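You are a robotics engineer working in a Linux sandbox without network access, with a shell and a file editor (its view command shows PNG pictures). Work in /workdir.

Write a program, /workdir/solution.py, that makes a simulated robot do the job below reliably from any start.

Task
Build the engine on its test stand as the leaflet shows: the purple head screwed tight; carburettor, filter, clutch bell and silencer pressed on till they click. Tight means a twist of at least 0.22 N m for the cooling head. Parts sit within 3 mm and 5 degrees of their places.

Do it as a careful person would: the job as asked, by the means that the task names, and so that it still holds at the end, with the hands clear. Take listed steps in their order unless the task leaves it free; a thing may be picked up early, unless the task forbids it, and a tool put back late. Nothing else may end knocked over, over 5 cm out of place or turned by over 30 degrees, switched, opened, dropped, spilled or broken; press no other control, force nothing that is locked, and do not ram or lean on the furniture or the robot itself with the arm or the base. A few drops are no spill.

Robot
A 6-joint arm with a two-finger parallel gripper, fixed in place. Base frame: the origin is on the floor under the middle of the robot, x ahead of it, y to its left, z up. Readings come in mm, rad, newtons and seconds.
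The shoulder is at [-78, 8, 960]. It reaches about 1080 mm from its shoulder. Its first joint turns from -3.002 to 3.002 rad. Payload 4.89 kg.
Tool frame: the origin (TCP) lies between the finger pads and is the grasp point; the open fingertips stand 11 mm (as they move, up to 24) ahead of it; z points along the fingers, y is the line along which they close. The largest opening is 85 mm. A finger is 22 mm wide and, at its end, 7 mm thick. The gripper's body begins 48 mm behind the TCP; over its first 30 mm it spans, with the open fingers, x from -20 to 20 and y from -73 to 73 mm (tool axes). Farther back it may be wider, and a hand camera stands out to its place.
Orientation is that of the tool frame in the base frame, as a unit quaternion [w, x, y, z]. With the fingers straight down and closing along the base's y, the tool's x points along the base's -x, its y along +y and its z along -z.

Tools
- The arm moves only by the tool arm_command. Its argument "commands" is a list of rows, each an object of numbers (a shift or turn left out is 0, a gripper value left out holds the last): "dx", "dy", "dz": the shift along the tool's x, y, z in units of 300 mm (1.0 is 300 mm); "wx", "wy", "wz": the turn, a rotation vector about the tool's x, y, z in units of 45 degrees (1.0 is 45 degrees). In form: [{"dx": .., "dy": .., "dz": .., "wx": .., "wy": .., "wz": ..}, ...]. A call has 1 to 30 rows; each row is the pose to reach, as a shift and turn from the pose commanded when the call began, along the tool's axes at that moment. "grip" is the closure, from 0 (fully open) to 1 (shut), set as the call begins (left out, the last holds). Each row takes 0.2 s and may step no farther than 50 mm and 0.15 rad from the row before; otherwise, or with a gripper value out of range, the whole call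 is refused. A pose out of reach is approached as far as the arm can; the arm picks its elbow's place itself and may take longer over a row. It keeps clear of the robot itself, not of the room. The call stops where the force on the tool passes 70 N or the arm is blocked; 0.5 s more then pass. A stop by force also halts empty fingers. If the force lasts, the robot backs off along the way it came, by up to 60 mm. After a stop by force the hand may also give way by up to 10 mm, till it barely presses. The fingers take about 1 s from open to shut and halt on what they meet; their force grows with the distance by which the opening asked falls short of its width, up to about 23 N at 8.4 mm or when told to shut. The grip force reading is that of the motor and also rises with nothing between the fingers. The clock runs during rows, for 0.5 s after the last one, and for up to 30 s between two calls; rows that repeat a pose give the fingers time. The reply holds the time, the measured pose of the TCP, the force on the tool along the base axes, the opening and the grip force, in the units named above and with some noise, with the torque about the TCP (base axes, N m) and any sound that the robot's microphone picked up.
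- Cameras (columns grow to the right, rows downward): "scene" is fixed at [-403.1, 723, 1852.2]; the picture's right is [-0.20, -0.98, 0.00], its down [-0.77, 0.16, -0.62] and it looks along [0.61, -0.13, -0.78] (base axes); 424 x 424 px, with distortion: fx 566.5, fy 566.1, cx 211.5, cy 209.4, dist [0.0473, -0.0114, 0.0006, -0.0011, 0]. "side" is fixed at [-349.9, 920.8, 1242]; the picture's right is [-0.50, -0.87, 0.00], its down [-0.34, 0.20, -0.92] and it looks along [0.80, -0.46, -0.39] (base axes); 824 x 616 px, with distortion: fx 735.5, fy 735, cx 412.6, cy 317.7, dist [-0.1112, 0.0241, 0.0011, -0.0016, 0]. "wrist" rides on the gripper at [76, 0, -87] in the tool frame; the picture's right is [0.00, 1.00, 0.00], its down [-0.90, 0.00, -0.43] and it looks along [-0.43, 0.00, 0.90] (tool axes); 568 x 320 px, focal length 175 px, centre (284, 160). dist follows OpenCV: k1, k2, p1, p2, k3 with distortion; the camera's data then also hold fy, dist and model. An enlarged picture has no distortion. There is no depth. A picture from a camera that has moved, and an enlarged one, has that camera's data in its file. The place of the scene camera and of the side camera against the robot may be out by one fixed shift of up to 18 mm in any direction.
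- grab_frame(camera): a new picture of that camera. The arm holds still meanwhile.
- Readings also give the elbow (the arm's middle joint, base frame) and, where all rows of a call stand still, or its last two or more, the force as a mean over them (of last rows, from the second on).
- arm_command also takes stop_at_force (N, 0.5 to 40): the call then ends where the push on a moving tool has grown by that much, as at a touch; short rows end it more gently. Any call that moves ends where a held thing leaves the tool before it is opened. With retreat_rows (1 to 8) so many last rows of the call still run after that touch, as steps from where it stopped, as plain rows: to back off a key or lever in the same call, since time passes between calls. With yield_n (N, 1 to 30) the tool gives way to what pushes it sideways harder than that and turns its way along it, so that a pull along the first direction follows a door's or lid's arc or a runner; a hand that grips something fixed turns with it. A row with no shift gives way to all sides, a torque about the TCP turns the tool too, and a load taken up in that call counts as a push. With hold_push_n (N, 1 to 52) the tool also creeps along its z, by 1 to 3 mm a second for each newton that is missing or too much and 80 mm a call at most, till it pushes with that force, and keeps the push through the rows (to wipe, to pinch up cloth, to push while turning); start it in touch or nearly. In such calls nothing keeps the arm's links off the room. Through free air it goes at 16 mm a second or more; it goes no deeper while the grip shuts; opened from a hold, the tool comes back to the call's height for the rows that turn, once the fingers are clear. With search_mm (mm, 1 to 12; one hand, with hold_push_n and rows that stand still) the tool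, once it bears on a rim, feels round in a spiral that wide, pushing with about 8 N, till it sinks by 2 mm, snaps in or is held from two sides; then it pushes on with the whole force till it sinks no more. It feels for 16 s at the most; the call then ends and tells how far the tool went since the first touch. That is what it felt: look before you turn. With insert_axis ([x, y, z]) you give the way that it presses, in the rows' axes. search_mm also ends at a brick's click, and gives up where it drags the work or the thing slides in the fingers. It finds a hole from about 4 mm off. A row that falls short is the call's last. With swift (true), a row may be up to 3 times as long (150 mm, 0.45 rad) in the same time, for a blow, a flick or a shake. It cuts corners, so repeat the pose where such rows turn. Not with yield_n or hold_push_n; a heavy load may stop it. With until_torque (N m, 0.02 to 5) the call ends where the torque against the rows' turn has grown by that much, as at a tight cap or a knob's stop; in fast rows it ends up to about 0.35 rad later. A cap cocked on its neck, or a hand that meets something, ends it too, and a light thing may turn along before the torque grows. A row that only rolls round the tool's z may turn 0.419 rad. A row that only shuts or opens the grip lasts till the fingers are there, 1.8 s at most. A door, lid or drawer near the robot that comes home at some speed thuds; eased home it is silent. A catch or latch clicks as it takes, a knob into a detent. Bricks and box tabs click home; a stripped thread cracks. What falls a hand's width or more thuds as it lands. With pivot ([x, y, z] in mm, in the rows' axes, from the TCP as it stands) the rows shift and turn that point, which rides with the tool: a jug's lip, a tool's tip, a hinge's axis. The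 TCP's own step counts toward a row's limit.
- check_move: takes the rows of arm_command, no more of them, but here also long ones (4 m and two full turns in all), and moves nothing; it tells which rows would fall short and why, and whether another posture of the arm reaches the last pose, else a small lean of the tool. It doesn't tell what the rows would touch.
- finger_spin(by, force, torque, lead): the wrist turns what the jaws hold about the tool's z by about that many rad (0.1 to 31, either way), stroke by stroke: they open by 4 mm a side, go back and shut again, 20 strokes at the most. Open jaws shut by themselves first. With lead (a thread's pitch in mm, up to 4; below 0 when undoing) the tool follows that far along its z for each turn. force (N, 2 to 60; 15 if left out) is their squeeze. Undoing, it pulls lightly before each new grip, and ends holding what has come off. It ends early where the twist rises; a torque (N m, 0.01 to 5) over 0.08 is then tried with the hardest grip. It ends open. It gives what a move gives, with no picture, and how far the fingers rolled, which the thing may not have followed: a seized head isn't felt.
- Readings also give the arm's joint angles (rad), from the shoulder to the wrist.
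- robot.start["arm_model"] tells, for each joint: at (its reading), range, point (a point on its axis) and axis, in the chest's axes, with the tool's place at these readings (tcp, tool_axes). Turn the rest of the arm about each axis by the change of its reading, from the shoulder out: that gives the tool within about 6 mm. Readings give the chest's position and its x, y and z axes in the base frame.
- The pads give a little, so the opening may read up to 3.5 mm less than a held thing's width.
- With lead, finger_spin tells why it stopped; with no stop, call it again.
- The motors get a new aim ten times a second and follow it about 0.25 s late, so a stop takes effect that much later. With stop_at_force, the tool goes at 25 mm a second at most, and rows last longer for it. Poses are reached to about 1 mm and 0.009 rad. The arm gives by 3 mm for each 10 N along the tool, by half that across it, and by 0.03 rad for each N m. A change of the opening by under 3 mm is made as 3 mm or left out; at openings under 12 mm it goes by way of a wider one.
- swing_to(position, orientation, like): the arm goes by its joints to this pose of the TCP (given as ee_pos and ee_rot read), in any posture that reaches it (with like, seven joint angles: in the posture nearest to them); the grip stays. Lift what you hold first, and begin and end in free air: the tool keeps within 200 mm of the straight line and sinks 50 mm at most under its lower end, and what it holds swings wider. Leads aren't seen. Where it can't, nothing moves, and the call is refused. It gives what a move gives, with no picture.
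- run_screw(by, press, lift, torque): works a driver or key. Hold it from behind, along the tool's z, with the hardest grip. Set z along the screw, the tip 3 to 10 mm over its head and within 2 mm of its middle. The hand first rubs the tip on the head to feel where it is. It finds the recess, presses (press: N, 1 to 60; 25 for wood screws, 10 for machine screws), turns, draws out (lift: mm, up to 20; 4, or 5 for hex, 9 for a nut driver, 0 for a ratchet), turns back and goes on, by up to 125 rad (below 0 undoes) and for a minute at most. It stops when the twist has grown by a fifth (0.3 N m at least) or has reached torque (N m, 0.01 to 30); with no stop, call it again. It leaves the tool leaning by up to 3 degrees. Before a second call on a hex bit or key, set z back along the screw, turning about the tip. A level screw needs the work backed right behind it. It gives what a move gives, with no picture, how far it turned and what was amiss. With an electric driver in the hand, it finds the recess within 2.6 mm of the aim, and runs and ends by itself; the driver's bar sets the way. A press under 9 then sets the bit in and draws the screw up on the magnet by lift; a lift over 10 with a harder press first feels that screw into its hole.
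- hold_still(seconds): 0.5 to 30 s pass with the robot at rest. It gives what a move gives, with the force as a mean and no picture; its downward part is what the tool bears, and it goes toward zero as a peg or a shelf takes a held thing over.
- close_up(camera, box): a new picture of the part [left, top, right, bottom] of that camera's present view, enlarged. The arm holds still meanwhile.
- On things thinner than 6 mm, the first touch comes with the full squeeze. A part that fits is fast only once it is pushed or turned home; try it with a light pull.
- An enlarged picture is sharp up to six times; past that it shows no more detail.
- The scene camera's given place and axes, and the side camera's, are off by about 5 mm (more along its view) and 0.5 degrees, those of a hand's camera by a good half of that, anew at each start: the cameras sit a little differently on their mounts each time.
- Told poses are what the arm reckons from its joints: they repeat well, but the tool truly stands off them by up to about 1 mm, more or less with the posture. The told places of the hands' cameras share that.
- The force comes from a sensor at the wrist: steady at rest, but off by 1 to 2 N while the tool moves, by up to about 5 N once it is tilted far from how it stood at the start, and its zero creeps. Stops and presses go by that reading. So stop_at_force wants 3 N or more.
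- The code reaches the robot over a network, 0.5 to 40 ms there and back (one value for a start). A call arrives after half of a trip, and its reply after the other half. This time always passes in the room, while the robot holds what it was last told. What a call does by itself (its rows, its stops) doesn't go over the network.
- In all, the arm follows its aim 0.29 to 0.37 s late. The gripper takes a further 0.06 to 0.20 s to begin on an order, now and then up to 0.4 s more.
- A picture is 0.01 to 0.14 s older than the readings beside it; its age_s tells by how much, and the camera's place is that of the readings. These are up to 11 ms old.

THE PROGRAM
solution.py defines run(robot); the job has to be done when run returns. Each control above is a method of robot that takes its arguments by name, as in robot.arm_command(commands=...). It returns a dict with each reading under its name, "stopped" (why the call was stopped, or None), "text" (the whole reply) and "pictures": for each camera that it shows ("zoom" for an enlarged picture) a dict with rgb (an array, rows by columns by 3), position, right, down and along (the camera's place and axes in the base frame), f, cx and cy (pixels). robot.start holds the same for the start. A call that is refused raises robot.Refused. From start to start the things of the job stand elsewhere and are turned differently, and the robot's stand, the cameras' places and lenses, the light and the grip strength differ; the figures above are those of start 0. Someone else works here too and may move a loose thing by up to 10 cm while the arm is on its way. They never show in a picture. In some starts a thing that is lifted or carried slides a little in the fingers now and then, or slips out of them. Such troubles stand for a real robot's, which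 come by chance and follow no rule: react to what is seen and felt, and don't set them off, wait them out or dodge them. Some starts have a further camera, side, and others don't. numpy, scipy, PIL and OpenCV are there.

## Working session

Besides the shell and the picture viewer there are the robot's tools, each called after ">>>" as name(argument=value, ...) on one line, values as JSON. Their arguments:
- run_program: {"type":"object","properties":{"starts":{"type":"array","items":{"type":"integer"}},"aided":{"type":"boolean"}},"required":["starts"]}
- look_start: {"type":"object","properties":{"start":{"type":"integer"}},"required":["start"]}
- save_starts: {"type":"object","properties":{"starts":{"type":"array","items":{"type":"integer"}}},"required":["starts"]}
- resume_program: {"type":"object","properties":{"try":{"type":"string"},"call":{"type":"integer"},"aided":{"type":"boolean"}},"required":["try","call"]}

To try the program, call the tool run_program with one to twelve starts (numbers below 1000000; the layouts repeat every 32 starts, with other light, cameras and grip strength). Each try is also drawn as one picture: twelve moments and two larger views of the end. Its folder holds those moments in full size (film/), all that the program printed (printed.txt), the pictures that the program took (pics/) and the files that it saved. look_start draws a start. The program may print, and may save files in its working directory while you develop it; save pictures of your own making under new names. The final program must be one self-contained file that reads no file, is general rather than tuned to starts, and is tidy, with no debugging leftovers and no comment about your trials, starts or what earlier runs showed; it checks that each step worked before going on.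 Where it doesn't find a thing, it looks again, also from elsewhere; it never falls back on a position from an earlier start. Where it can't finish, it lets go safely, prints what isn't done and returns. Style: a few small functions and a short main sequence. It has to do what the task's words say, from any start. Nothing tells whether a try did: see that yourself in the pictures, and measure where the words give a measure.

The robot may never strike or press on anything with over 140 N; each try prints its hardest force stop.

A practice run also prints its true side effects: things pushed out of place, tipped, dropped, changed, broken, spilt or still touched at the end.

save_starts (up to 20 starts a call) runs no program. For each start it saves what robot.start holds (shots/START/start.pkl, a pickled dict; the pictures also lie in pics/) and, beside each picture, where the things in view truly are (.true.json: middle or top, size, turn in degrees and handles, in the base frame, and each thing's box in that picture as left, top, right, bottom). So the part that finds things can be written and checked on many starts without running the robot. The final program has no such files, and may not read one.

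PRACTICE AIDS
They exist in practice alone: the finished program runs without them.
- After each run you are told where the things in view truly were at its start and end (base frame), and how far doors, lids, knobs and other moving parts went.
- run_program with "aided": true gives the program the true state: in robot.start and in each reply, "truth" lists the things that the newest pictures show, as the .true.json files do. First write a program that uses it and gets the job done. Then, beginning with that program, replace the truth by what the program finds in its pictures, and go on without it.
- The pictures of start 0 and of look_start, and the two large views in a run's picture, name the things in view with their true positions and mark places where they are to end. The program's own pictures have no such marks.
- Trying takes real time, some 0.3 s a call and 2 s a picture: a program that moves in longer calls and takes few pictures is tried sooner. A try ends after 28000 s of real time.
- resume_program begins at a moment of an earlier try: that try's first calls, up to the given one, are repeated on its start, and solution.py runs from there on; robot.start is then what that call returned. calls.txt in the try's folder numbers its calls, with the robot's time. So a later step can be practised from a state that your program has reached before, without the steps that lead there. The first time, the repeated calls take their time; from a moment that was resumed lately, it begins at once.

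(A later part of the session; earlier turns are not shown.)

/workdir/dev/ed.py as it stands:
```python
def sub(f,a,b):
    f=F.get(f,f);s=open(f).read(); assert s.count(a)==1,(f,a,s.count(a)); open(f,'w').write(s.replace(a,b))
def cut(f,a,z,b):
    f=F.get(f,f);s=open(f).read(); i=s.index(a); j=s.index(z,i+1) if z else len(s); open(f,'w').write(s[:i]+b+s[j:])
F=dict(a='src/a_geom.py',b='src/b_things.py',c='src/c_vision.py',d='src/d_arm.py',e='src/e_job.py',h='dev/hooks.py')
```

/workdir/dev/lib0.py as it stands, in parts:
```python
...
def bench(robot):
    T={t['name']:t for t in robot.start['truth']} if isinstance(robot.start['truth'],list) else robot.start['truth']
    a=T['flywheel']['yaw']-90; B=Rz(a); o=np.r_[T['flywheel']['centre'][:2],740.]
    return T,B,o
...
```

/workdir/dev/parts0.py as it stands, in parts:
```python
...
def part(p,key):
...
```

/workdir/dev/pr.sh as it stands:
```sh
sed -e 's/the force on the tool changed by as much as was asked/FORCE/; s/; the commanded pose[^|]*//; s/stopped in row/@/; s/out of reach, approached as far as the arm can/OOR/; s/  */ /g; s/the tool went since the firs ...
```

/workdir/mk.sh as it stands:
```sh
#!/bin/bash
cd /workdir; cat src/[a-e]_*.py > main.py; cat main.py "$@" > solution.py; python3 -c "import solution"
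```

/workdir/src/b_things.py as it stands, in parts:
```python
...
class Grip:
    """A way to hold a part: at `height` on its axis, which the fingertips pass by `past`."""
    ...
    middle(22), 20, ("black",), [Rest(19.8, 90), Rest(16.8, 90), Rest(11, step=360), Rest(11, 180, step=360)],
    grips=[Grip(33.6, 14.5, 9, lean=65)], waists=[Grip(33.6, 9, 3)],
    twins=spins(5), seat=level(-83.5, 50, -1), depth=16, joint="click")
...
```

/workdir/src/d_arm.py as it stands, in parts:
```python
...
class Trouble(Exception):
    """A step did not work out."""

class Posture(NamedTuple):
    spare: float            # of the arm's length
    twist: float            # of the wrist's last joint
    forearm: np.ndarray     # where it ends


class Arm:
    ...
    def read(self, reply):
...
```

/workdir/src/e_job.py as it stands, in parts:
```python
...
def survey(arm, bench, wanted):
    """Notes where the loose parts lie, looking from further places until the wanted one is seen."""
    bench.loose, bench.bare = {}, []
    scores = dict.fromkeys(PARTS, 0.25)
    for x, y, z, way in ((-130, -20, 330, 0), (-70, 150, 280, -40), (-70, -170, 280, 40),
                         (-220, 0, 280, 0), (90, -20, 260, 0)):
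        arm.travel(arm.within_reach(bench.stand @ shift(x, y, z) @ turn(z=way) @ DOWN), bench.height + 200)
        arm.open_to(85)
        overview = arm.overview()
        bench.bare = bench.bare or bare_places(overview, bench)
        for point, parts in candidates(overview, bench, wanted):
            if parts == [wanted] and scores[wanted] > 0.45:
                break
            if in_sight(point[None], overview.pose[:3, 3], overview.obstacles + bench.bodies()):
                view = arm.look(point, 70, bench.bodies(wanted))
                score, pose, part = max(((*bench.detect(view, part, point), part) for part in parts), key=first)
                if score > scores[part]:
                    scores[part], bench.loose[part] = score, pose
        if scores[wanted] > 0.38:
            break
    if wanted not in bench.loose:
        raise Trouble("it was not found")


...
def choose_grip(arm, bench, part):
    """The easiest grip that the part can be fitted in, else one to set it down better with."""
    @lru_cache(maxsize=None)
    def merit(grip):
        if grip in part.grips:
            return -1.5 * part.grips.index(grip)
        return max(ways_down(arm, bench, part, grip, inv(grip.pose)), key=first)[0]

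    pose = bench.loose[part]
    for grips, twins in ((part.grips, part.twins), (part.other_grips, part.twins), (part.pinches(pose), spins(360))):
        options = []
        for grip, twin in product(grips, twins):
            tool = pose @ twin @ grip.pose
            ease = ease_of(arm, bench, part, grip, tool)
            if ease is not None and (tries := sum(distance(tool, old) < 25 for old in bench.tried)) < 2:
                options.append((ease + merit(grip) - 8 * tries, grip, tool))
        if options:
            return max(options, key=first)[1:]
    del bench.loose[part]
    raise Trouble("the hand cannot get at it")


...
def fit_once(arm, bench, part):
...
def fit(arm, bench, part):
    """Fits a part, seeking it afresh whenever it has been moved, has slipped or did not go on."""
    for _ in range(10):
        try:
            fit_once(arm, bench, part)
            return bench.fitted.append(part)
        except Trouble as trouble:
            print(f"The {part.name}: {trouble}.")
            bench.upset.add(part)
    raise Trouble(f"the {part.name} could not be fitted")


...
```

```bash
cd /workdir && export OMP_NUM_THREADS=1; for f in runs/01[234]*/log.txt; do grep -A2 "IN fuel" $f | sh dev/pr.sh | sed -E "s/\[[0-9|]+\]//; s/\{.*\}//; s/\. arm [0-9]+ +\([^)]*\)//" | tr '\n' ' '; echo; done | cut -c1-170 | head -20; python3 - <<'EOF'
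exec(open('dev/ed.py').read())
sub('b','Grip(33.6, 14.5, 9, lean=65)','Grip(33.6, 13.8, 9, lean=75)')
sub('e','''    for _ in range(10):
        try:
            fit_once(arm, bench, part)
            return bench.fitted.append(part)
        except Trouble as trouble:
            print(f"The {part.name}: {trouble}.")
            bench.upset.add(part)
''','''    patience = 12
    while patience > 0:
        try:
            fit_once(arm, bench, part)
            return bench.fitted.append(part)
        except Trouble as trouble:
            print(f"The {part.name}: {trouble}.")
            bench.upset.add(part)
            patience -= 3 if isinstance(trouble, Lost) else 1
''')
sub('d','''class Posture(''','''class Lost(Trouble):
    """A part is nowhere that the hand can get at."""


class Posture(''')
sub('e','raise Trouble("it was not found")','raise Lost("it was not found")')
sub('e','raise Trouble("the hand cannot get at it")','raise Lost("the hand cannot get at it")')
EOF
sed -i 's/^_SEED=0/_SEED=1/' dev/drops.py; ./mk.sh dev/hooks.py dev/drops.py
```

```text
 IN fuel tank True (-1.6 -1.8 -1.2 0.0 -0.1 -0.2)   F (-0.3 3.6 4.4) g 34.0 27.0    F (-0.3 1.3 3.3) g 34.0 26.9  
 IN fuel tank True (0.1 -1.5 -1.0 0.0 -0.1 -0.2)   F (0.5 2.6 4.1) g 34.0 37.2    F (1.0 2.9 1.9) g 34.0 37.1  
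 IN fuel tank True (-1.3 -2.5 -1.1 -0.0 -0.3 -0.2)   F (-0.7 1.0 6.2) g 34.0 38.7    F (2.1 -1.1 2.8) g 34.0 38.8  
 IN fuel tank True (-1.4 -2.4 -1.3 -0.0 -0.0 -0.1)   F (-1.0 0.3 4.8) g 34.0 35.8    F (-0.6 0.4 2.7) g 34.0 36.2  
 IN fuel tank True (-1.3 -2.8 -1.1 -0.0 -0.2 -0.2)   F (2.5 1.3 5.6) g 34.0 41.9    F (0.4 0.0 3.1) g 34.0 41.9  
 IN fuel tank True (-1.1 -2.7 -1.2 0.1 -0.1 -0.0)   F (1.8 2.7 3.5) g 34.0 41.7    F (0.8 1.0 0.9) g 34.0 41.3  
 IN fuel tank True (-0.9 -1.3 -1.9 0.1 -0.2 0.3)   F (-1.6 0.1 6.6) g 33.9 37.4    F (-0.3 3.0 2.3) g 33.9 37.6  
 IN fuel tank True (-1.0 -2.5 -1.1 -0.0 0.1 0.1)   F (0.5 3.3 5.1) g 34.0 39.8    F (0.5 1.1 1.1) g 34.0 39.7  
 IN fuel tank True (-0.7 -0.6 -0.0 0.1 -0.2 -0.1)   F (-1.3 0.9 4.8) g 34.0 38.8    F (-0.8 0.9 3.3) g 34.0 38.7  
 IN fuel tank True (-0.8 -0.1 -0.0 0.0 -0.0 -0.0)   F (-0.2 1.1 5.5) g 34.0 44.8    F (0.3 0.2 1.2) g 34.0 45.0  
 IN fuel tank True (-0.3 -0.8 0.1 -0.1 -0.1 -0.2)   F (0.5 2.9 4.6) g 34.0 35.9    F (0.0 0.5 3.1) g 34.0 35.6  
 IN fuel tank True (-0.2 -0.5 -0.2 -0.0 -0.2 -0.1)   F (2.1 1.7 6.3) g 34.0 41.8    F (0.6 0.6 3.2) g 34.0 41.2  
 IN fuel tank True (-0.4 -0.8 -0.3 -0.2 -0.3 0.3)   F (2.5 2.0 4.5) g 56.1 42.4    F (0.6 0.6 2.8) g 56.1 42.4  
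 IN fuel tank True (-0.4 -1.1 -0.3 -0.1 -0.1 -0.2)   F (0.9 1.8 4.3) g 34.1 40.7    F (-0.8 1.5 2.9) g 34.1 40.7  
 IN fuel tank True (-0.3 -1.4 0.1 -0.0 -0.3 -0.1)   F (0.0 2.3 6.2) g 34.0 44.6    F (-0.8 0.7 2.5) g 34.0 45.2  
 IN fuel tank True (-0.4 -0.4 -0.0 0.0 -0.3 -0.2)   F (-0.5 2.6 6.0) g 56.2 41.4    F (0.2 0.5 3.1) g 56.2 41.1  
```

>>> run_program(starts=[13,16,20,26], aided=true)

```text
start 13: the program ran to its end; ended at 4117 s after 808 calls; force stops 0; side effects: en filter on the floor; en flywheel on the floor; picture: runs/015_start13/film.png
truly, at the start (base frame, mm): cylinder liner middle [442.0, 845.0, 755.0], turned 163.0 degrees; glow plug insert middle [526.0, 835.0, 751.0], turned 133.0 degrees; flywheel middle [573.0, 494.0, 763.0], turned 135.0 degrees; fuel tank middle [510.0, 521.0, 762.0], turned -144.0 degrees; cooling head middle [394.0, 687.0, 764.0], turned -18.0 degrees; carburettor middle [644.0, 385.0, 758.0], turned -141.0 degrees; air filter middle [296.0, 675.0, 758.0], turned 141.0 degrees; silencer middle [313.0, 839.0, 757.0], turned -45.0 degrees; clutch bell middle [644.0, 558.0, 760.0], turned 135.0 degrees
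truly, at the end (base frame, mm): cylinder liner middle [491.0, 689.0, 827.0], turned -165.0 degrees; glow plug insert middle [491.0, 689.0, 848.0], turned 135.0 degrees; flywheel middle [277.0, 98.0, 6.0], turned 132.0 degrees; fuel tank middle [468.0, 617.0, 770.0], turned -45.0 degrees; cooling head middle [491.0, 689.0, 857.0], turned -111.0 degrees; carburettor middle [530.0, 651.0, 822.0], turned 135.0 degrees; air filter middle [34.0, 388.0, 15.0], turned -36.0 degrees; silencer middle [435.0, 746.0, 816.0], turned 45.0 degrees; clutch bell middle [644.0, 558.0, 760.0], turned 135.0 degrees; engine leaflet middle [634.0, 923.0, 873.0], turned -44.0 degrees; wide model wheel middle [226.0, 1018.0, 776.0], turned -45.0 degrees; wide model wheel middle [301.0, 1092.0, 776.0], turned -20.0 degrees
[48] The fuel tank: it slipped out of the fingers.
[126] The cylinder liner: it slipped out of the fingers.
[205] The glow plug insert: it slipped out of the fingers.
[279] The carburettor: it slipped out of the fingers.
[341] The air filter: it slipped out of the fingers.
[366] The air filter: it slipped out of the fingers.
[379] The air filter: the hand cannot get at it.
[428] The air filter: the hand cannot get at it.
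[457] The air filter: the hand cannot get at it.
[511] The air filter: the hand cannot get at it.
[511] GAVE UP the air filter could not be fitted
[524] The flywheel: it slipped out of the fingers.
[573] The flywheel: it is no longer where it was seen.
[617] The flywheel: it was not found.
[665] The flywheel: it was not found.
[710] The flywheel: it was not found.
[754] The flywheel: it was not found.
[754] GAVE UP the flywheel could not be fitted
[767] The silencer: it slipped out of the fingers.

start 16: the program ran to its end; ended at 3362 s after 1050 calls; force stops 0; side effects: none; picture: runs/015_start16/film.png
truly, at the start (base frame, mm): cylinder liner middle [204.0, 800.0, 755.0], turned 104.0 degrees; glow plug insert middle [601.0, 663.0, 751.0], turned -142.0 degrees; flywheel middle [573.0, 565.0, 763.0], turned 135.0 degrees; fuel tank middle [360.0, 578.0, 762.0], turned -179.0 degrees; cooling head middle [263.0, 704.0, 764.0], turned -132.0 degrees; carburettor middle [364.0, 827.0, 758.0], turned -96.0 degrees; air filter middle [644.0, 704.0, 758.0], turned 48.0 degrees; silencer middle [313.0, 910.0, 757.0], turned -45.0 degrees; clutch bell middle [644.0, 629.0, 760.0], turned 135.0 degrees
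truly, at the end (base frame, mm): cylinder liner middle [492.0, 760.0, 827.0], turned 13.0 degrees; glow plug insert middle [491.0, 760.0, 848.0], turned 179.0 degrees; flywheel middle [546.0, 706.0, 790.0], turned -135.0 degrees; fuel tank middle [470.0, 690.0, 773.0], turned 135.0 degrees; cooling head middle [491.0, 760.0, 857.0], turned -136.0 degrees; carburettor middle [530.0, 722.0, 822.0], turned -45.0 degrees; air filter middle [530.0, 722.0, 848.0], turned 44.0 degrees; silencer middle [435.0, 816.0, 816.0], turned 45.0 degrees; clutch bell middle [258.0, 809.0, 751.0], turned 84.0 degrees; engine leaflet middle [689.0, 956.0, 873.0], turned -32.0 degrees; wide model wheel middle [226.0, 1089.0, 776.0], turned -45.0 degrees
truly, parts that move: top desk cabinet drawer slides from 0 (shut) to 315 (open) mm: 0 at the start, 0 to 0 on the way, 0 at the end; pedal bin lid turns from 0 (shut) to 94 (open) degrees: -0 at the start, -0 to -0 on the way, -0 at the end
[44] The fuel tank: it slipped out of the fingers.
[103] The cylinder liner: it slipped out of the fingers.
[154] The cylinder liner: the fingers did not close on it.
[184] The cylinder liner: it slipped out of the fingers.
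[248] The glow plug insert: it slipped out of the fingers.
[279] The glow plug insert: it slipped out of the fingers.
[303] The glow plug insert: the hand did not get where it was sent.
[309] The glow plug insert: the hand did not get where it was sent.
[315] The glow plug insert: the hand did not get where it was sent.
[346] The cooling head: it slipped out of the fingers.
[433] The air filter: it slipped out of the fingers.
[543] The clutch bell: it slipped out of the fingers.
[573] The clutch bell: it is no longer where it was seen.
[648] The clutch bell: it cannot be brought into a fit grip.
[700] The clutch bell: it slipped out of the fingers.
[730] The clutch bell: it is no longer where it was seen.
[787] The clutch bell: it is no longer where it was seen.
[816] The clutch bell: it is no longer where it was seen.
[899] The clutch bell: it cannot be brought into a fit grip.
[939] The clutch bell: it is no longer where it was seen.
[958] The clutch bell: it slipped out of the fingers.
[992] The clutch bell: it slipped out of the fingers.
[1022] The clutch bell: it is no longer where it was seen.
[1022] GAVE UP the clutch bell could not be fitted

start 20: the program ran to its end; ended at 3345 s after 623 calls; force stops 0; side effects: none; picture: runs/015_start20/film.png
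truly, at the start (base frame, mm): cylinder liner middle [322.0, 652.0, 755.0], turned -42.0 degrees; glow plug insert middle [387.0, 804.0, 751.0], turned 128.0 degrees; flywheel middle [503.0, 494.0, 763.0], turned 135.0 degrees; fuel tank middle [193.0, 609.0, 762.0], turned -163.0 degrees; cooling head middle [156.0, 709.0, 764.0], turned -62.0 degrees; carburettor middle [335.0, 769.0, 758.0], turned -32.0 degrees; air filter middle [435.0, 548.0, 758.0], turned 136.0 degrees; silencer middle [243.0, 839.0, 757.0], turned -45.0 degrees; clutch bell middle [573.0, 558.0, 760.0], turned 135.0 degrees
truly, at the end (base frame, mm): cylinder liner middle [421.0, 690.0, 827.0], turned 69.0 degrees; glow plug insert middle [421.0, 690.0, 848.0], turned 76.0 degrees; flywheel middle [475.0, 635.0, 790.0], turned 45.0 degrees; fuel tank middle [397.0, 617.0, 770.0], turned -45.0 degrees; cooling head middle [421.0, 689.0, 857.0], turned -20.0 degrees; carburettor middle [208.0, 953.0, 754.0], turned 40.0 degrees; air filter middle [435.0, 548.0, 758.0], turned 136.0 degrees; silencer middle [365.0, 746.0, 816.0], turned -136.0 degrees; clutch bell middle [488.0, 623.0, 790.0], turned -135.0 degrees; engine leaflet middle [638.0, 836.0, 873.0], turned -62.0 degrees; wide model wheel middle [156.0, 1018.0, 776.0], turned -45.0 degrees; wide model wheel middle [230.0, 1092.0, 776.0], turned -20.0 degrees
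truly, parts that move: top desk cabinet drawer slides from 0 (shut) to 315 (open) mm: 0 at the start, 0 to 0 on the way, 0 at the end
[45] The fuel tank: it slipped out of the fingers.
[102] The cylinder liner: it slipped out of the fingers.
[179] The glow plug insert: it slipped out of the fingers.
[233] The glow plug insert: it does not go home.
[277] The cooling head: it slipped out of the fingers.
[353] The carburettor: it slipped out of the fingers.
[375] The carburettor: the hand cannot get at it.
[397] The carburettor: the hand cannot get at it.
[419] The carburettor: the hand cannot get at it.
[440] The carburettor: the hand cannot get at it.
[440] GAVE UP the carburettor could not be fitted
[450] The flywheel: it slipped out of the fingers.
[470] The flywheel: it slipped out of the fingers.
[500] The flywheel: it slipped out of the fingers.
[557] The clutch bell: it slipped out of the fingers.

start 26: the program ran to its end; ended at 5510 s after 917 calls; force stops 0; side effects: en filter on the floor; picture: runs/015_start26/film.png
truly, at the start (base frame, mm): cylinder liner middle [673.0, 649.0, 755.0], turned 149.0 degrees; glow plug insert middle [426.0, 642.0, 751.0], turned 171.0 degrees; flywheel middle [644.0, 494.0, 763.0], turned 135.0 degrees; fuel tank middle [579.0, 416.0, 762.0], turned 4.0 degrees; cooling head middle [499.0, 838.0, 764.0], turned 85.0 degrees; carburettor middle [421.0, 730.0, 758.0], turned 160.0 degrees; air filter middle [795.0, 449.0, 758.0], turned 154.0 degrees; silencer middle [384.0, 839.0, 757.0], turned -45.0 degrees; clutch bell middle [715.0, 558.0, 760.0], turned 135.0 degrees
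truly, at the end (base frame, mm): cylinder liner middle [562.0, 689.0, 827.0], turned 100.0 degrees; glow plug insert middle [562.0, 689.0, 848.0], turned 34.0 degrees; flywheel middle [617.0, 635.0, 790.0], turned -135.0 degrees; fuel tank middle [539.0, 617.0, 770.0], turned 135.0 degrees; cooling head middle [562.0, 689.0, 857.0], turned 106.0 degrees; carburettor middle [600.0, 651.0, 822.0], turned -45.0 degrees; air filter middle [-393.0, 521.0, 15.0], turned 65.0 degrees; silencer middle [506.0, 746.0, 816.0], turned 45.0 degrees; clutch bell middle [629.0, 623.0, 790.0], turned 44.0 degrees; engine leaflet middle [697.0, 870.0, 873.0], turned -46.0 degrees; wide model wheel middle [297.0, 1018.0, 776.0], turned -45.0 degrees; wide model wheel middle [371.0, 1092.0, 776.0], turned -20.0 degrees
[70] The cylinder liner: it slipped out of the fingers.
[151] The glow plug insert: it slipped out of the fingers.
[226] The glow plug insert: it slipped out of the fingers.
[286] The cooling head: it slipped out of the fingers.
[333] The carburettor: it slipped out of the fingers.
[397] The air filter: it slipped out of the fingers.
[445] The air filter: it slipped out of the fingers.
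[497] The air filter: the hand cannot get at it.
[570] The air filter: the hand cannot get at it.
[623] The air filter: the hand cannot get at it.
[643] The air filter: the hand cannot get at it.
[643] GAVE UP the air filter could not be fitted
[655] The flywheel: it slipped out of the fingers.
[673] The flywheel: it slipped out of the fingers.
[706] The flywheel: it slipped out of the fingers.
[775] The clutch bell: it slipped out of the fingers.
[859] The silencer: it slipped out of the fingers.
[882] The silencer: it slipped out of the fingers.
```

```bash
cd /workdir && cat mk.sh && wc -l src/*.py dev/hooks.py dev/drops.py && cat src/a_geom.py src/b_things.py
```

```text
#!/bin/bash
cd /workdir; cat src/[a-e]_*.py > main.py; cat main.py "$@" > solution.py; python3 -c "import solution"
  180 src/a_geom.py
  237 src/b_things.py
  231 src/c_vision.py
  131 src/d_arm.py
  458 src/e_job.py
   74 dev/hooks.py
   26 dev/drops.py
 1337 total
"""Builds the model engine on its test stand, in the order of the leaflet.

Things are found by fitting simple solid models to pictures of the hand camera.
Lengths are in mm, angles in degrees, and a pose is a 4 x 4 matrix.
"""
from contextlib import suppress
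from dataclasses import dataclass, replace
from functools import cached_property, lru_cache
from itertools import islice, pairwise, product
from operator import itemgetter
from typing import NamedTuple

import cv2
import numpy as np
from numpy.linalg import inv, norm
from scipy.spatial.transform import Rotation

first = itemgetter(0)


# ---------------------------------------------------------------- poses

def pose_of(vector):
    """The pose with the shift vector[:3] and the rotation vector vector[3:]."""
    pose = np.eye(4)
    pose[:3, 3] = vector[:3]
    pose[:3, :3] = Rotation.from_rotvec(vector[3:], degrees=True).as_matrix()
    return pose


def vector_of(pose):
    return np.r_[pose[:3, 3], Rotation.from_matrix(pose[:3, :3]).as_rotvec(degrees=True)]


def shift(x=0, y=0, z=0):
    return pose_of([x, y, z, 0, 0, 0])


def turn(x=0, y=0, z=0):
    return pose_of([0, 0, 0, x, y, z])


def moved(pose, points):
    return points @ pose[:3, :3].T + pose[:3, 3]


def placed(pose, position):
    """The same orientation at another position."""
    return shift(*(position - pose[:3, 3])) @ pose


def distance(a, b):
    """How far two poses are apart, a degree counting as a millimetre."""
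    return norm(vector_of(inv(a) @ b))


def steps_between(start, end, pace):
    """Poses along the straight way from start to end, at most `pace` mm and 8 degrees apart."""
    way = vector_of(inv(start) @ end)
    count = int(max(norm(way[:3]) / pace, norm(way[3:]) / min(pace, 8))) + 1
    return [start @ pose_of(way * (i + 1) / count) for i in range(count)]


def unit(vectors):
    return vectors / np.maximum(norm(vectors, axis=-1, keepdims=True), 1e-9)


def bearing(vector):
    return np.degrees(np.arctan2(vector[1], vector[0]))


def angle_between(a, b):
    return np.degrees(np.arccos(np.clip(a @ b, -1, 1)))


def wrapped(angle, period=360):
    return (angle + period / 2) % period - period / 2


# ---------------------------------------------------------------- solids

class Solid:
    """A simple body, or a hole in one. One that is not `edged` only hides things.

    `creases` are points on its sharp edges, each with the normals of the two faces that meet
    there; `hull` are a few points that span it.
    """

    def __init__(self, paint, bevel=0.0, place=np.eye(4), hole=False, edged=True):
        self.paint, self.bevel, self.hole, self.edged = paint, bevel, hole, edged
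        self.place, self.to_own = place, inv(place)

    def outline(self, eye):
        """Points and directions of the edges that an eye would see, hidden ones included."""
        eye = moved(self.to_own, eye)
        points, one, other = self.creases.transpose(1, 0, 2)
        sight = eye - points
        facing = [np.abs((face * sight).sum(1, keepdims=True)) for face in (one, other)]
        points = points + self.bevel * (unit(facing[1] * one + facing[0] * other) - one - other)
        points, directions = map(np.vstack, zip((points, np.cross(one, other)), *self.flanks(eye)))
        return moved(self.place, points), directions @ self.place[:3, :3].T

    def flanks(self, eye):
        return []


class Block(Solid):
    def __init__(self, low, high, paint, **options):
        super().__init__(paint, **options)
        self.low, self.high = np.array(low), np.array(high)
        size, rows = self.high - self.low, []
        for axis, a, b in product(range(3), (0, 1), (0, 1)):
            for share in np.linspace(0, 1, int(size[axis] / 1.5) + 1)[1:-1]:
                rows.append([self.low + size * np.roll([share, a, b], axis),
                             np.roll([0, 2 * a - 1, 0], axis), np.roll([0, 0, 2 * b - 1], axis)])
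        self.creases = np.array(rows)
        self.hull = np.array([*product(*zip(low, high)), *self.creases[::5, 0]])

    def contains(self, points, margin):
        points = moved(self.to_own, points)
        return ((points > self.low + margin) & (points < self.high - margin)).all(-1)


class Drum(Solid):
    """A cylinder or cone along z; `rims` lists the ends (0, 1) that show as an edge."""

    def __init__(self, ends, radius, paint, rims=(0, 1), **options):
        super().__init__(paint, **options)
        self.ends, self.radii = np.array(ends), np.ones(2) * radius
        self.creases = np.reshape([row for end in rims for row in self.rim(end)], (-1, 3, 3))
        self.hull = np.array([*self.rim(0), *self.rim(1)])[::4, 0]

    def rim(self, end):
        for angle in np.linspace(0, 2 * np.pi, int(5 * self.radii[end]) + 4, endpoint=False):
            outward = np.array([np.cos(angle), np.sin(angle), 0])
            yield outward * self.radii[end] + [0, 0, self.ends[end]], outward, [0, 0, 2 * end - 1]

    def contains(self, points, margin):
        x, y, z = np.moveaxis(moved(self.to_own, points), -1, 0)
        return ((z > self.ends[0] + margin) & (z < self.ends[1] - margin)
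                & (np.hypot(x, y) < np.interp(z, self.ends, self.radii) - margin))

    def flanks(self, eye):
        length = self.ends[1] - self.ends[0]
        slope = (self.radii[1] - self.radii[0]) / length
        cosine = (self.radii[0] + slope * (eye[2] - self.ends[0])) / max(norm(eye[:2]), 1e-9)
        for side in (-1, 1) if abs(cosine) < 1 and not self.hole else ():
            angle = np.arctan2(eye[1], eye[0]) + side * np.arccos(cosine)
            a, b = np.c_[self.radii * np.cos(angle), self.radii * np.sin(angle), self.ends]
            points = np.linspace(a, b, int(length / 1.2) + 1)[1:-1]
            yield points, np.tile(unit(b - a), (len(points), 1))


def filled(shape, points, margin=0.0):
    """For each point, the index of the solid of the shape that fills it, or -1."""
    index = np.full(points.shape[:-1], -1)
    for i, solid in enumerate(shape):
        index[solid.contains(points, -margin if solid.hole else margin + 0.45 * solid.bevel)] = (
            -1 if solid.hole else i)
    return index


def hull_of(shape):
    return np.vstack([moved(solid.place, solid.hull) for solid in shape])


def in_sight(points, eye, bodies):
    """Which points no (shape, pose) of the bodies hides from the eye."""
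    toward = unit(eye - points)[:, None]
    from_point = np.r_[0:6:0.75, 6:30:2, 30:170:6][:, None]
    from_eye = np.minimum(np.r_[50:130:6], norm(eye - points, axis=1)[:, None])[..., None]
    rays = np.hstack([points[:, None] + toward * from_point, eye - toward * from_eye])
    seen = np.ones(len(points), bool)
    for shape, pose in bodies if len(points) else ():
        local = moved(inv(pose), rays)
        if filled(shape, local.mean(0), -norm(np.ptp(points, axis=0)) / 2).max() >= 0:
            seen &= (filled(shape, local, 0.15) < 0).all(1)
    return seen


# ---------------------------------------------------------------- the hand and the things

DOWN = turn(y=180)      # fingers down, camera on the near side
BENCH_GUESS = 740       # height of a workbench; measured once the stand is found
WALL = -500             # the stand's y at which the bench ends against the wall
PLAY = 14               # how much wider than a part the fingers open

# Redness, yellowness and brightness against the bench's wood: means, then spreads.
PAINTS = {
    "wood": ((0.01, 0.02, -0.25), (0.13, 0.18, 0.8)),
    "slate": ((-0.17, -0.3, -1.0), (0.17, 0.22, 0.8)),
    "black": ((-0.06, -0.15, -1.75), (0.25, 0.35, 0.75)),
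    "white": ((-0.1, -0.15, 0.05), (0.12, 0.18, 0.7)),
    "steel": ((-0.08, -0.13, -0.4), (0.2, 0.3, 1.3)),
    "teeth": ((-0.03, -0.05, -0.9), (0.25, 0.35, 1.6)),
    "silver": ((-0.12, -0.2, -0.1), (0.11, 0.17, 0.8)),
    "brass": ((0.15, 0.55, -0.5), (0.17, 0.3, 0.9)),
    "yellow": ((0.12, 0.9, -0.25), (0.18, 0.42, 0.8)),
    "copper": ((0.34, 0.28, -0.45), (0.16, 0.22, 0.8)),
    "green": ((-0.75, 0.2, -0.55), (0.38, 0.3, 0.8)),
    "purple": ((0.4, -1.0, -0.8), (0.3, 0.5, 1.2)),
    "red": ((1.08, 0.12, -0.55), (0.45, 0.4, 1.0)),
}


def fingertip(gap):
    """How far the fingertips stand ahead of the TCP at this opening."""
    return np.interp(gap, [17, 34, 51, 68, 85], [24.3, 23.2, 21, 16.8, 11])


@lru_cache
def finger_shape(gap):
    side, tip = gap / 2, fingertip(gap)
    finger = [((-11, side, tip - 38), (11, side + 7, tip)),
              ((-8, side + 5, tip - 38), (8, side + 16, tip - 6)),
              ((-14, side + 2, tip - 55), (14, side + 31, tip - 32)),
              ((-20, side / 2 + 5, -95), (20, side / 2 + 52, tip - 52))]
    return [Block(*box, "black", place=turn(z=way)) for box in finger for way in (0, 180)]


@lru_cache
def hand_shape(gap):
    body, camera = Drum((-200, -78), 44, "black"), Block((40, -22, -125), (106, 22, -77), "black")
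    return [*finger_shape(gap), body, camera]


@dataclass(eq=False)
class Grip:
    """A way to hold a part: at `height` on its axis, which the fingertips pass by `past`."""
    width: float
    height: float
    past: float
    lean: float = 0         # of the hand, from the part's axis
    spin: float = 0         # of the hand, about the part's axis
    aside: float = 0        # of the fingers' middle, from the place held
    askew: tuple = ()       # the turn from the part's axes to those that lean and spin refer to

    @cached_property
    def pose(self):
        """The tool's pose in the part's frame."""
        return (shift(z=self.height) @ turn(*self.askew) @ turn(z=self.spin) @ turn(y=self.lean)
                @ shift(-self.aside, 0, fingertip(self.width) - self.past) @ DOWN)


@dataclass(eq=False)
class Rest:
    """A way to lie on the bench, with the centre at `height`; `step` is 360 for a round outline."""
    height: float
    tilt: float = 0
    roll: float = 0
    step: int = 15

    @cached_property
    def attitude(self):
        return turn(y=-self.tilt) @ turn(z=self.roll)


@dataclass(eq=False)
class Thing:
    name: str
    shape: list
    centre: np.ndarray
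    radius: float           # of a ball round the centre that takes it in
    telling: tuple          # the paints by which it is sought
    rests: list             # the usual one first


@dataclass(eq=False)
class Part(Thing):
    """A part's origin is the middle of its leading end; it goes on along its own -z."""
    grips: list             # in which it can be fitted
    waists: list            # where else it can be held, to move it or to turn it over
    twins: list             # the turns that leave it looking the same
    seat: np.ndarray        # its final pose on the stand
    depth: float            # its way from first touch to the seat
    joint: str              # "loose", "thread" or "click"
    standoff: float = 12    # from where it is offered to its first touch

    @cached_property
    def other_grips(self):
        """The waists, taken at every lean at which the fingers miss the rest of the part."""
        grips = [replace(waist, lean=lean) for waist in self.waists for lean in range(-175, 185, 5)]
        return [grip for grip in grips if filled(
            finger_shape(grip.width), moved(inv(grip.pose), hull_of(self.shape)), 0.6).max() < 0]

    @cached_property
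    def odd_rests(self):
        """All attitudes, for a part that has come to lie on or against something."""
        rolls = (0, 45, 90, 135) if len(self.twins) == 2 else (0,)
        return [Rest(0, tilt, roll, int(22 / np.sin(np.radians(tilt))))
                for tilt in range(2, 180, 22) for roll in rolls]

    def pinches(self, pose):
        """Rough grips round the middle of the part as it lies, from all sides."""
        askew = tuple(vector_of(inv(pose))[3:])
        points = (hull_of(self.shape) - self.centre) @ pose[:3, :3].T
        widths = {spin: round(2 * np.abs(points @ turn(z=spin)[:3, 1]).max()) for spin in range(0, 360, 15)}
        return [Grip(width, self.centre[2], 3, lean, spin, askew=askew)
                for spin, width in widths.items() for lean in range(-60, 61, 15) if width + PLAY < 85]


@dataclass
class Hold:
    """A part in the fingers: its pose in the tool's frame, and that pose as the camera sees it."""
    part: Part
    grip: Grip
    pose: np.ndarray
    seen: np.ndarray


def middle(length):
    return np.array([0, 0, length / 2])


def spins(step):
    return [turn(z=angle) for angle in range(0, 360, step)]


def level(y, z, way):
    """A frame on the stand whose z runs level, along way * y, and whose x points up."""
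    return shift(0, y, z) @ turn(z=-90 * way) @ turn(y=-90)


# The stand's frame lies on the bench under the cylinder: x away from the tray, z up.
STAND = Thing(
    "test stand",
    [Block((-42, -90, 0.25), (42, 69.8, 8), "slate", bevel=1),
     Block((-92, -69.5, 0), (-39.5, 1.5, 8.3), "slate", edged=False),
     Block((-39.1, 1.75, 7), (-29.75, 52.1, 8), "white"),
     Block((-26, -16, 7), (26, 16, 49), "slate", edged=False),
     Drum((-20, 20), 19, "steel", place=level(0, 50, 1), edged=False),
     Drum((50, 86), 20, "steel", edged=False),
     Drum((80, 99.75), 17.3, "steel", bevel=1.5),
     Drum((10, 68), 11.6, "steel", bevel=1.5, place=level(0, 50, -1)),
     Drum((60, 99.1), 4, "steel", bevel=1, place=level(0, 50, -1)),
     Drum((55, 73.75), 9.5, "steel", rims=(1,), bevel=1, place=shift(y=-54)),
     Drum((10, 27.1), 9.9, "steel", bevel=0.8, place=level(0, 75.8, 1)),
     Drum((20, 37.7), 6.4, "black", bevel=0.8, place=level(0, 75.8, 1)),
     Block((-88.5, -66.5, 8), (-45.5, -1.5, 17.7), "white", bevel=0.5),
     Block((-84.4, -62.4, 8), (-49.6, -5.6, 17.7), "white", hole=True),
     Drum((68, 99.75), 11.75, "steel", rims=(1,), hole=True),
     Drum((63, 73.75), 6.35, "steel", rims=(1,), hole=True, place=shift(y=-54))],
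    np.array([-10, -15, 10]), 100, ("slate",), [Rest(10, step=8)])

TANK = Part(
    "fuel tank",
    [Block((-16.9, -27.6, 0), (16.9, 27.6, 38.6), "white", bevel=2.2),
     Drum((38.6, 44), 10.75, "green", bevel=0.6)],
    middle(44), 39, ("green", "white"),
    [Rest(22, step=12), Rest(17, 90), Rest(28, 90, 90), Rest(22, 180)],
    grips=[Grip(34, 30, 8, spin=90), Grip(56, 30, 8)], waists=[Grip(34, 22, 4, spin=90), Grip(56, 22, 4)],
    twins=spins(180), seat=shift(-67, -34, 8), depth=9.7, joint="loose")
LINER = Part(
    "cylinder liner",
    [Drum((0, 29), 11.55, "brass", rims=(0,), bevel=0.5), Drum((28, 30.6), 14.45, "brass", bevel=0.3),
     Drum((0, 30.6), 9.55, "brass", hole=True)],
    middle(30.6), 21, ("brass",), [Rest(15.3, step=360), Rest(12.8, 84.4), Rest(15.3, 180, step=360)],
    grips=[Grip(28.5, 28.2, 2.5)], waists=[Grip(28.5, 29, 5), Grip(22.8, 14, 3)],
    twins=spins(15), seat=shift(z=71.6), depth=27.5, joint="loose")
INSERT = Part(
    "glow plug insert",
    [Drum((0, 6), 9.1, "copper", rims=(0,), bevel=0.5), Drum((4.7, 8.6), 14.35, "copper", bevel=0.4),
     Drum((8, 15), 4.3, "steel", edged=False), Drum((14, 21), 1.2, "steel", rims=(1,))],
    middle(21), 18, ("copper",),
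    [Rest(10.5, step=360), Rest(14.7, 50), Rest(8.5, 137)],     # from the second it rights itself
    grips=[Grip(28.7, 6.5, 2.5)], waists=[Grip(28.7, 7, 1.5, aside=aside) for aside in (-6, 0, 6)],
    twins=spins(15), seat=shift(z=97.6), depth=4.4, joint="loose")
HEAD = Part(
    "cooling head",
    [Drum((0, 20), 21.9, "purple", rims=(0,), bevel=0.5), Drum((19.1, 48.6), 25.8, "purple", bevel=0.4),
     Drum((0, 48.6), 6.8, "purple", rims=(1,), hole=True), Drum((0, 13), 17.4, "purple", rims=(0,), hole=True)],
    middle(48.6), 35, ("purple",), [Rest(24.3, step=360), Rest(25.5, 90), Rest(24.3, 180, step=360)],
    grips=[Grip(51.3, 36, 9)], waists=[Grip(51.3, 34, 7)],
    twins=spins(15), seat=shift(z=92.8), depth=4.2, joint="thread", standoff=28)
CARBURETTOR = Part(
    "carburettor",
    [Drum((0, 12), 6.05, "steel", rims=(0,), bevel=0.5),
     Drum((-17, 17), 3.45, "brass", bevel=0.5, place=level(0, 18.25, 1)),
     Block((-8.95, -10.9, 10.5), (8.95, 10.9, 26), "black", bevel=1.8),
     Drum((24, 35.4), 7, "black", rims=(1,), bevel=1)],
    middle(35.4), 21, ("black",), [Rest(17.7), Rest(8.9, 90), Rest(17.7, 180)],
    grips=[Grip(13.6, 30.7, 3.5, spin=spin) for spin in (0, -25, 25)],
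    waists=[Grip(17.8, 19, 3, spin=90), Grip(33.8, 18.3, 3.5, aside=-4), Grip(33.8, 18.3, 3.5, aside=4)],
    twins=spins(180), seat=shift(0, -54, 63.8) @ turn(z=90), depth=10.2, joint="click")
FILTER = Part(
    "air filter",
    [Drum((0, 11), 10.8, "black", rims=(0,), bevel=0.5), Drum((10, 12.6), 15.05, "black", bevel=0.5),
     Drum((12.6, 33.5), 14.5, "yellow"), Drum((33.5, 35.4), 15.05, "black", bevel=0.5)],
    middle(35.4), 23, ("black", "yellow"), [Rest(17.7, step=360), Rest(15, 90), Rest(17.7, 180, step=360)],
    grips=[Grip(29.3, 24, 9)], waists=[Grip(29.3, 23, 5)],
    twins=spins(15), seat=shift(0, -54, 90.2) @ turn(z=90), depth=9.4, joint="click")
FLYWHEEL = Part(
    "flywheel",
    [Drum((0, 11.8), 19.85, "red"), Drum((0, 11.8), 4.1, "red", hole=True)],
    middle(11.8), 20.5, ("red",), [Rest(22.6, 90), Rest(19.6, 90), Rest(5.9, step=360)],
    grips=[Grip(39.5, 7, 9, lean=65)], waists=[Grip(39.5, 8, 2.5, aside=aside) for aside in (-4, 4)],
    twins=[flip @ spin for flip in (np.eye(4), shift(z=11.8) @ turn(x=180)) for spin in spins(5)],
    seat=level(-71, 50, -1), depth=28, joint="loose")
BELL = Part(
    "clutch bell",
    [Drum((0, 13.4), 16.95, "black", bevel=1), Drum((13.4, 22), 9, "teeth", rims=()),
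     Drum((0, 22), 4, "black", hole=True)],
    middle(22), 20, ("black",), [Rest(19.8, 90), Rest(16.8, 90), Rest(11, step=360), Rest(11, 180, step=360)],
    grips=[Grip(33.6, 13.8, 9, lean=75)], waists=[Grip(33.6, 9, 3)],
    twins=spins(5), seat=level(-83.5, 50, -1), depth=16, joint="click")
SILENCER = Part(
    "silencer",
    [Drum((0, 15.3), 10, "silver", rims=(0,)), Drum((15.3, 27.2), (10, 13.9), "silver", rims=()),
     Drum((27.2, 77.7), 13.9, "silver", rims=()), Drum((77.7, 93.3), (13.9, 6.1), "silver", rims=(1,)),
     Drum((93.3, 103.8), 3.9, "silver", rims=(1,))],
    middle(103.8), 53, ("silver",), [Rest(16.7, 90, step=8), Rest(13.7, 90, step=8)],
    grips=[Grip(27.3, 46, 7, lean=90)], waists=[Grip(27.3, 50, 5)],
    twins=spins(5), seat=level(27.4, 75.8, 1), depth=10, joint="click")

PARTS = [TANK, LINER, INSERT, HEAD, CARBURETTOR, FILTER, FLYWHEEL, BELL, SILENCER]
```

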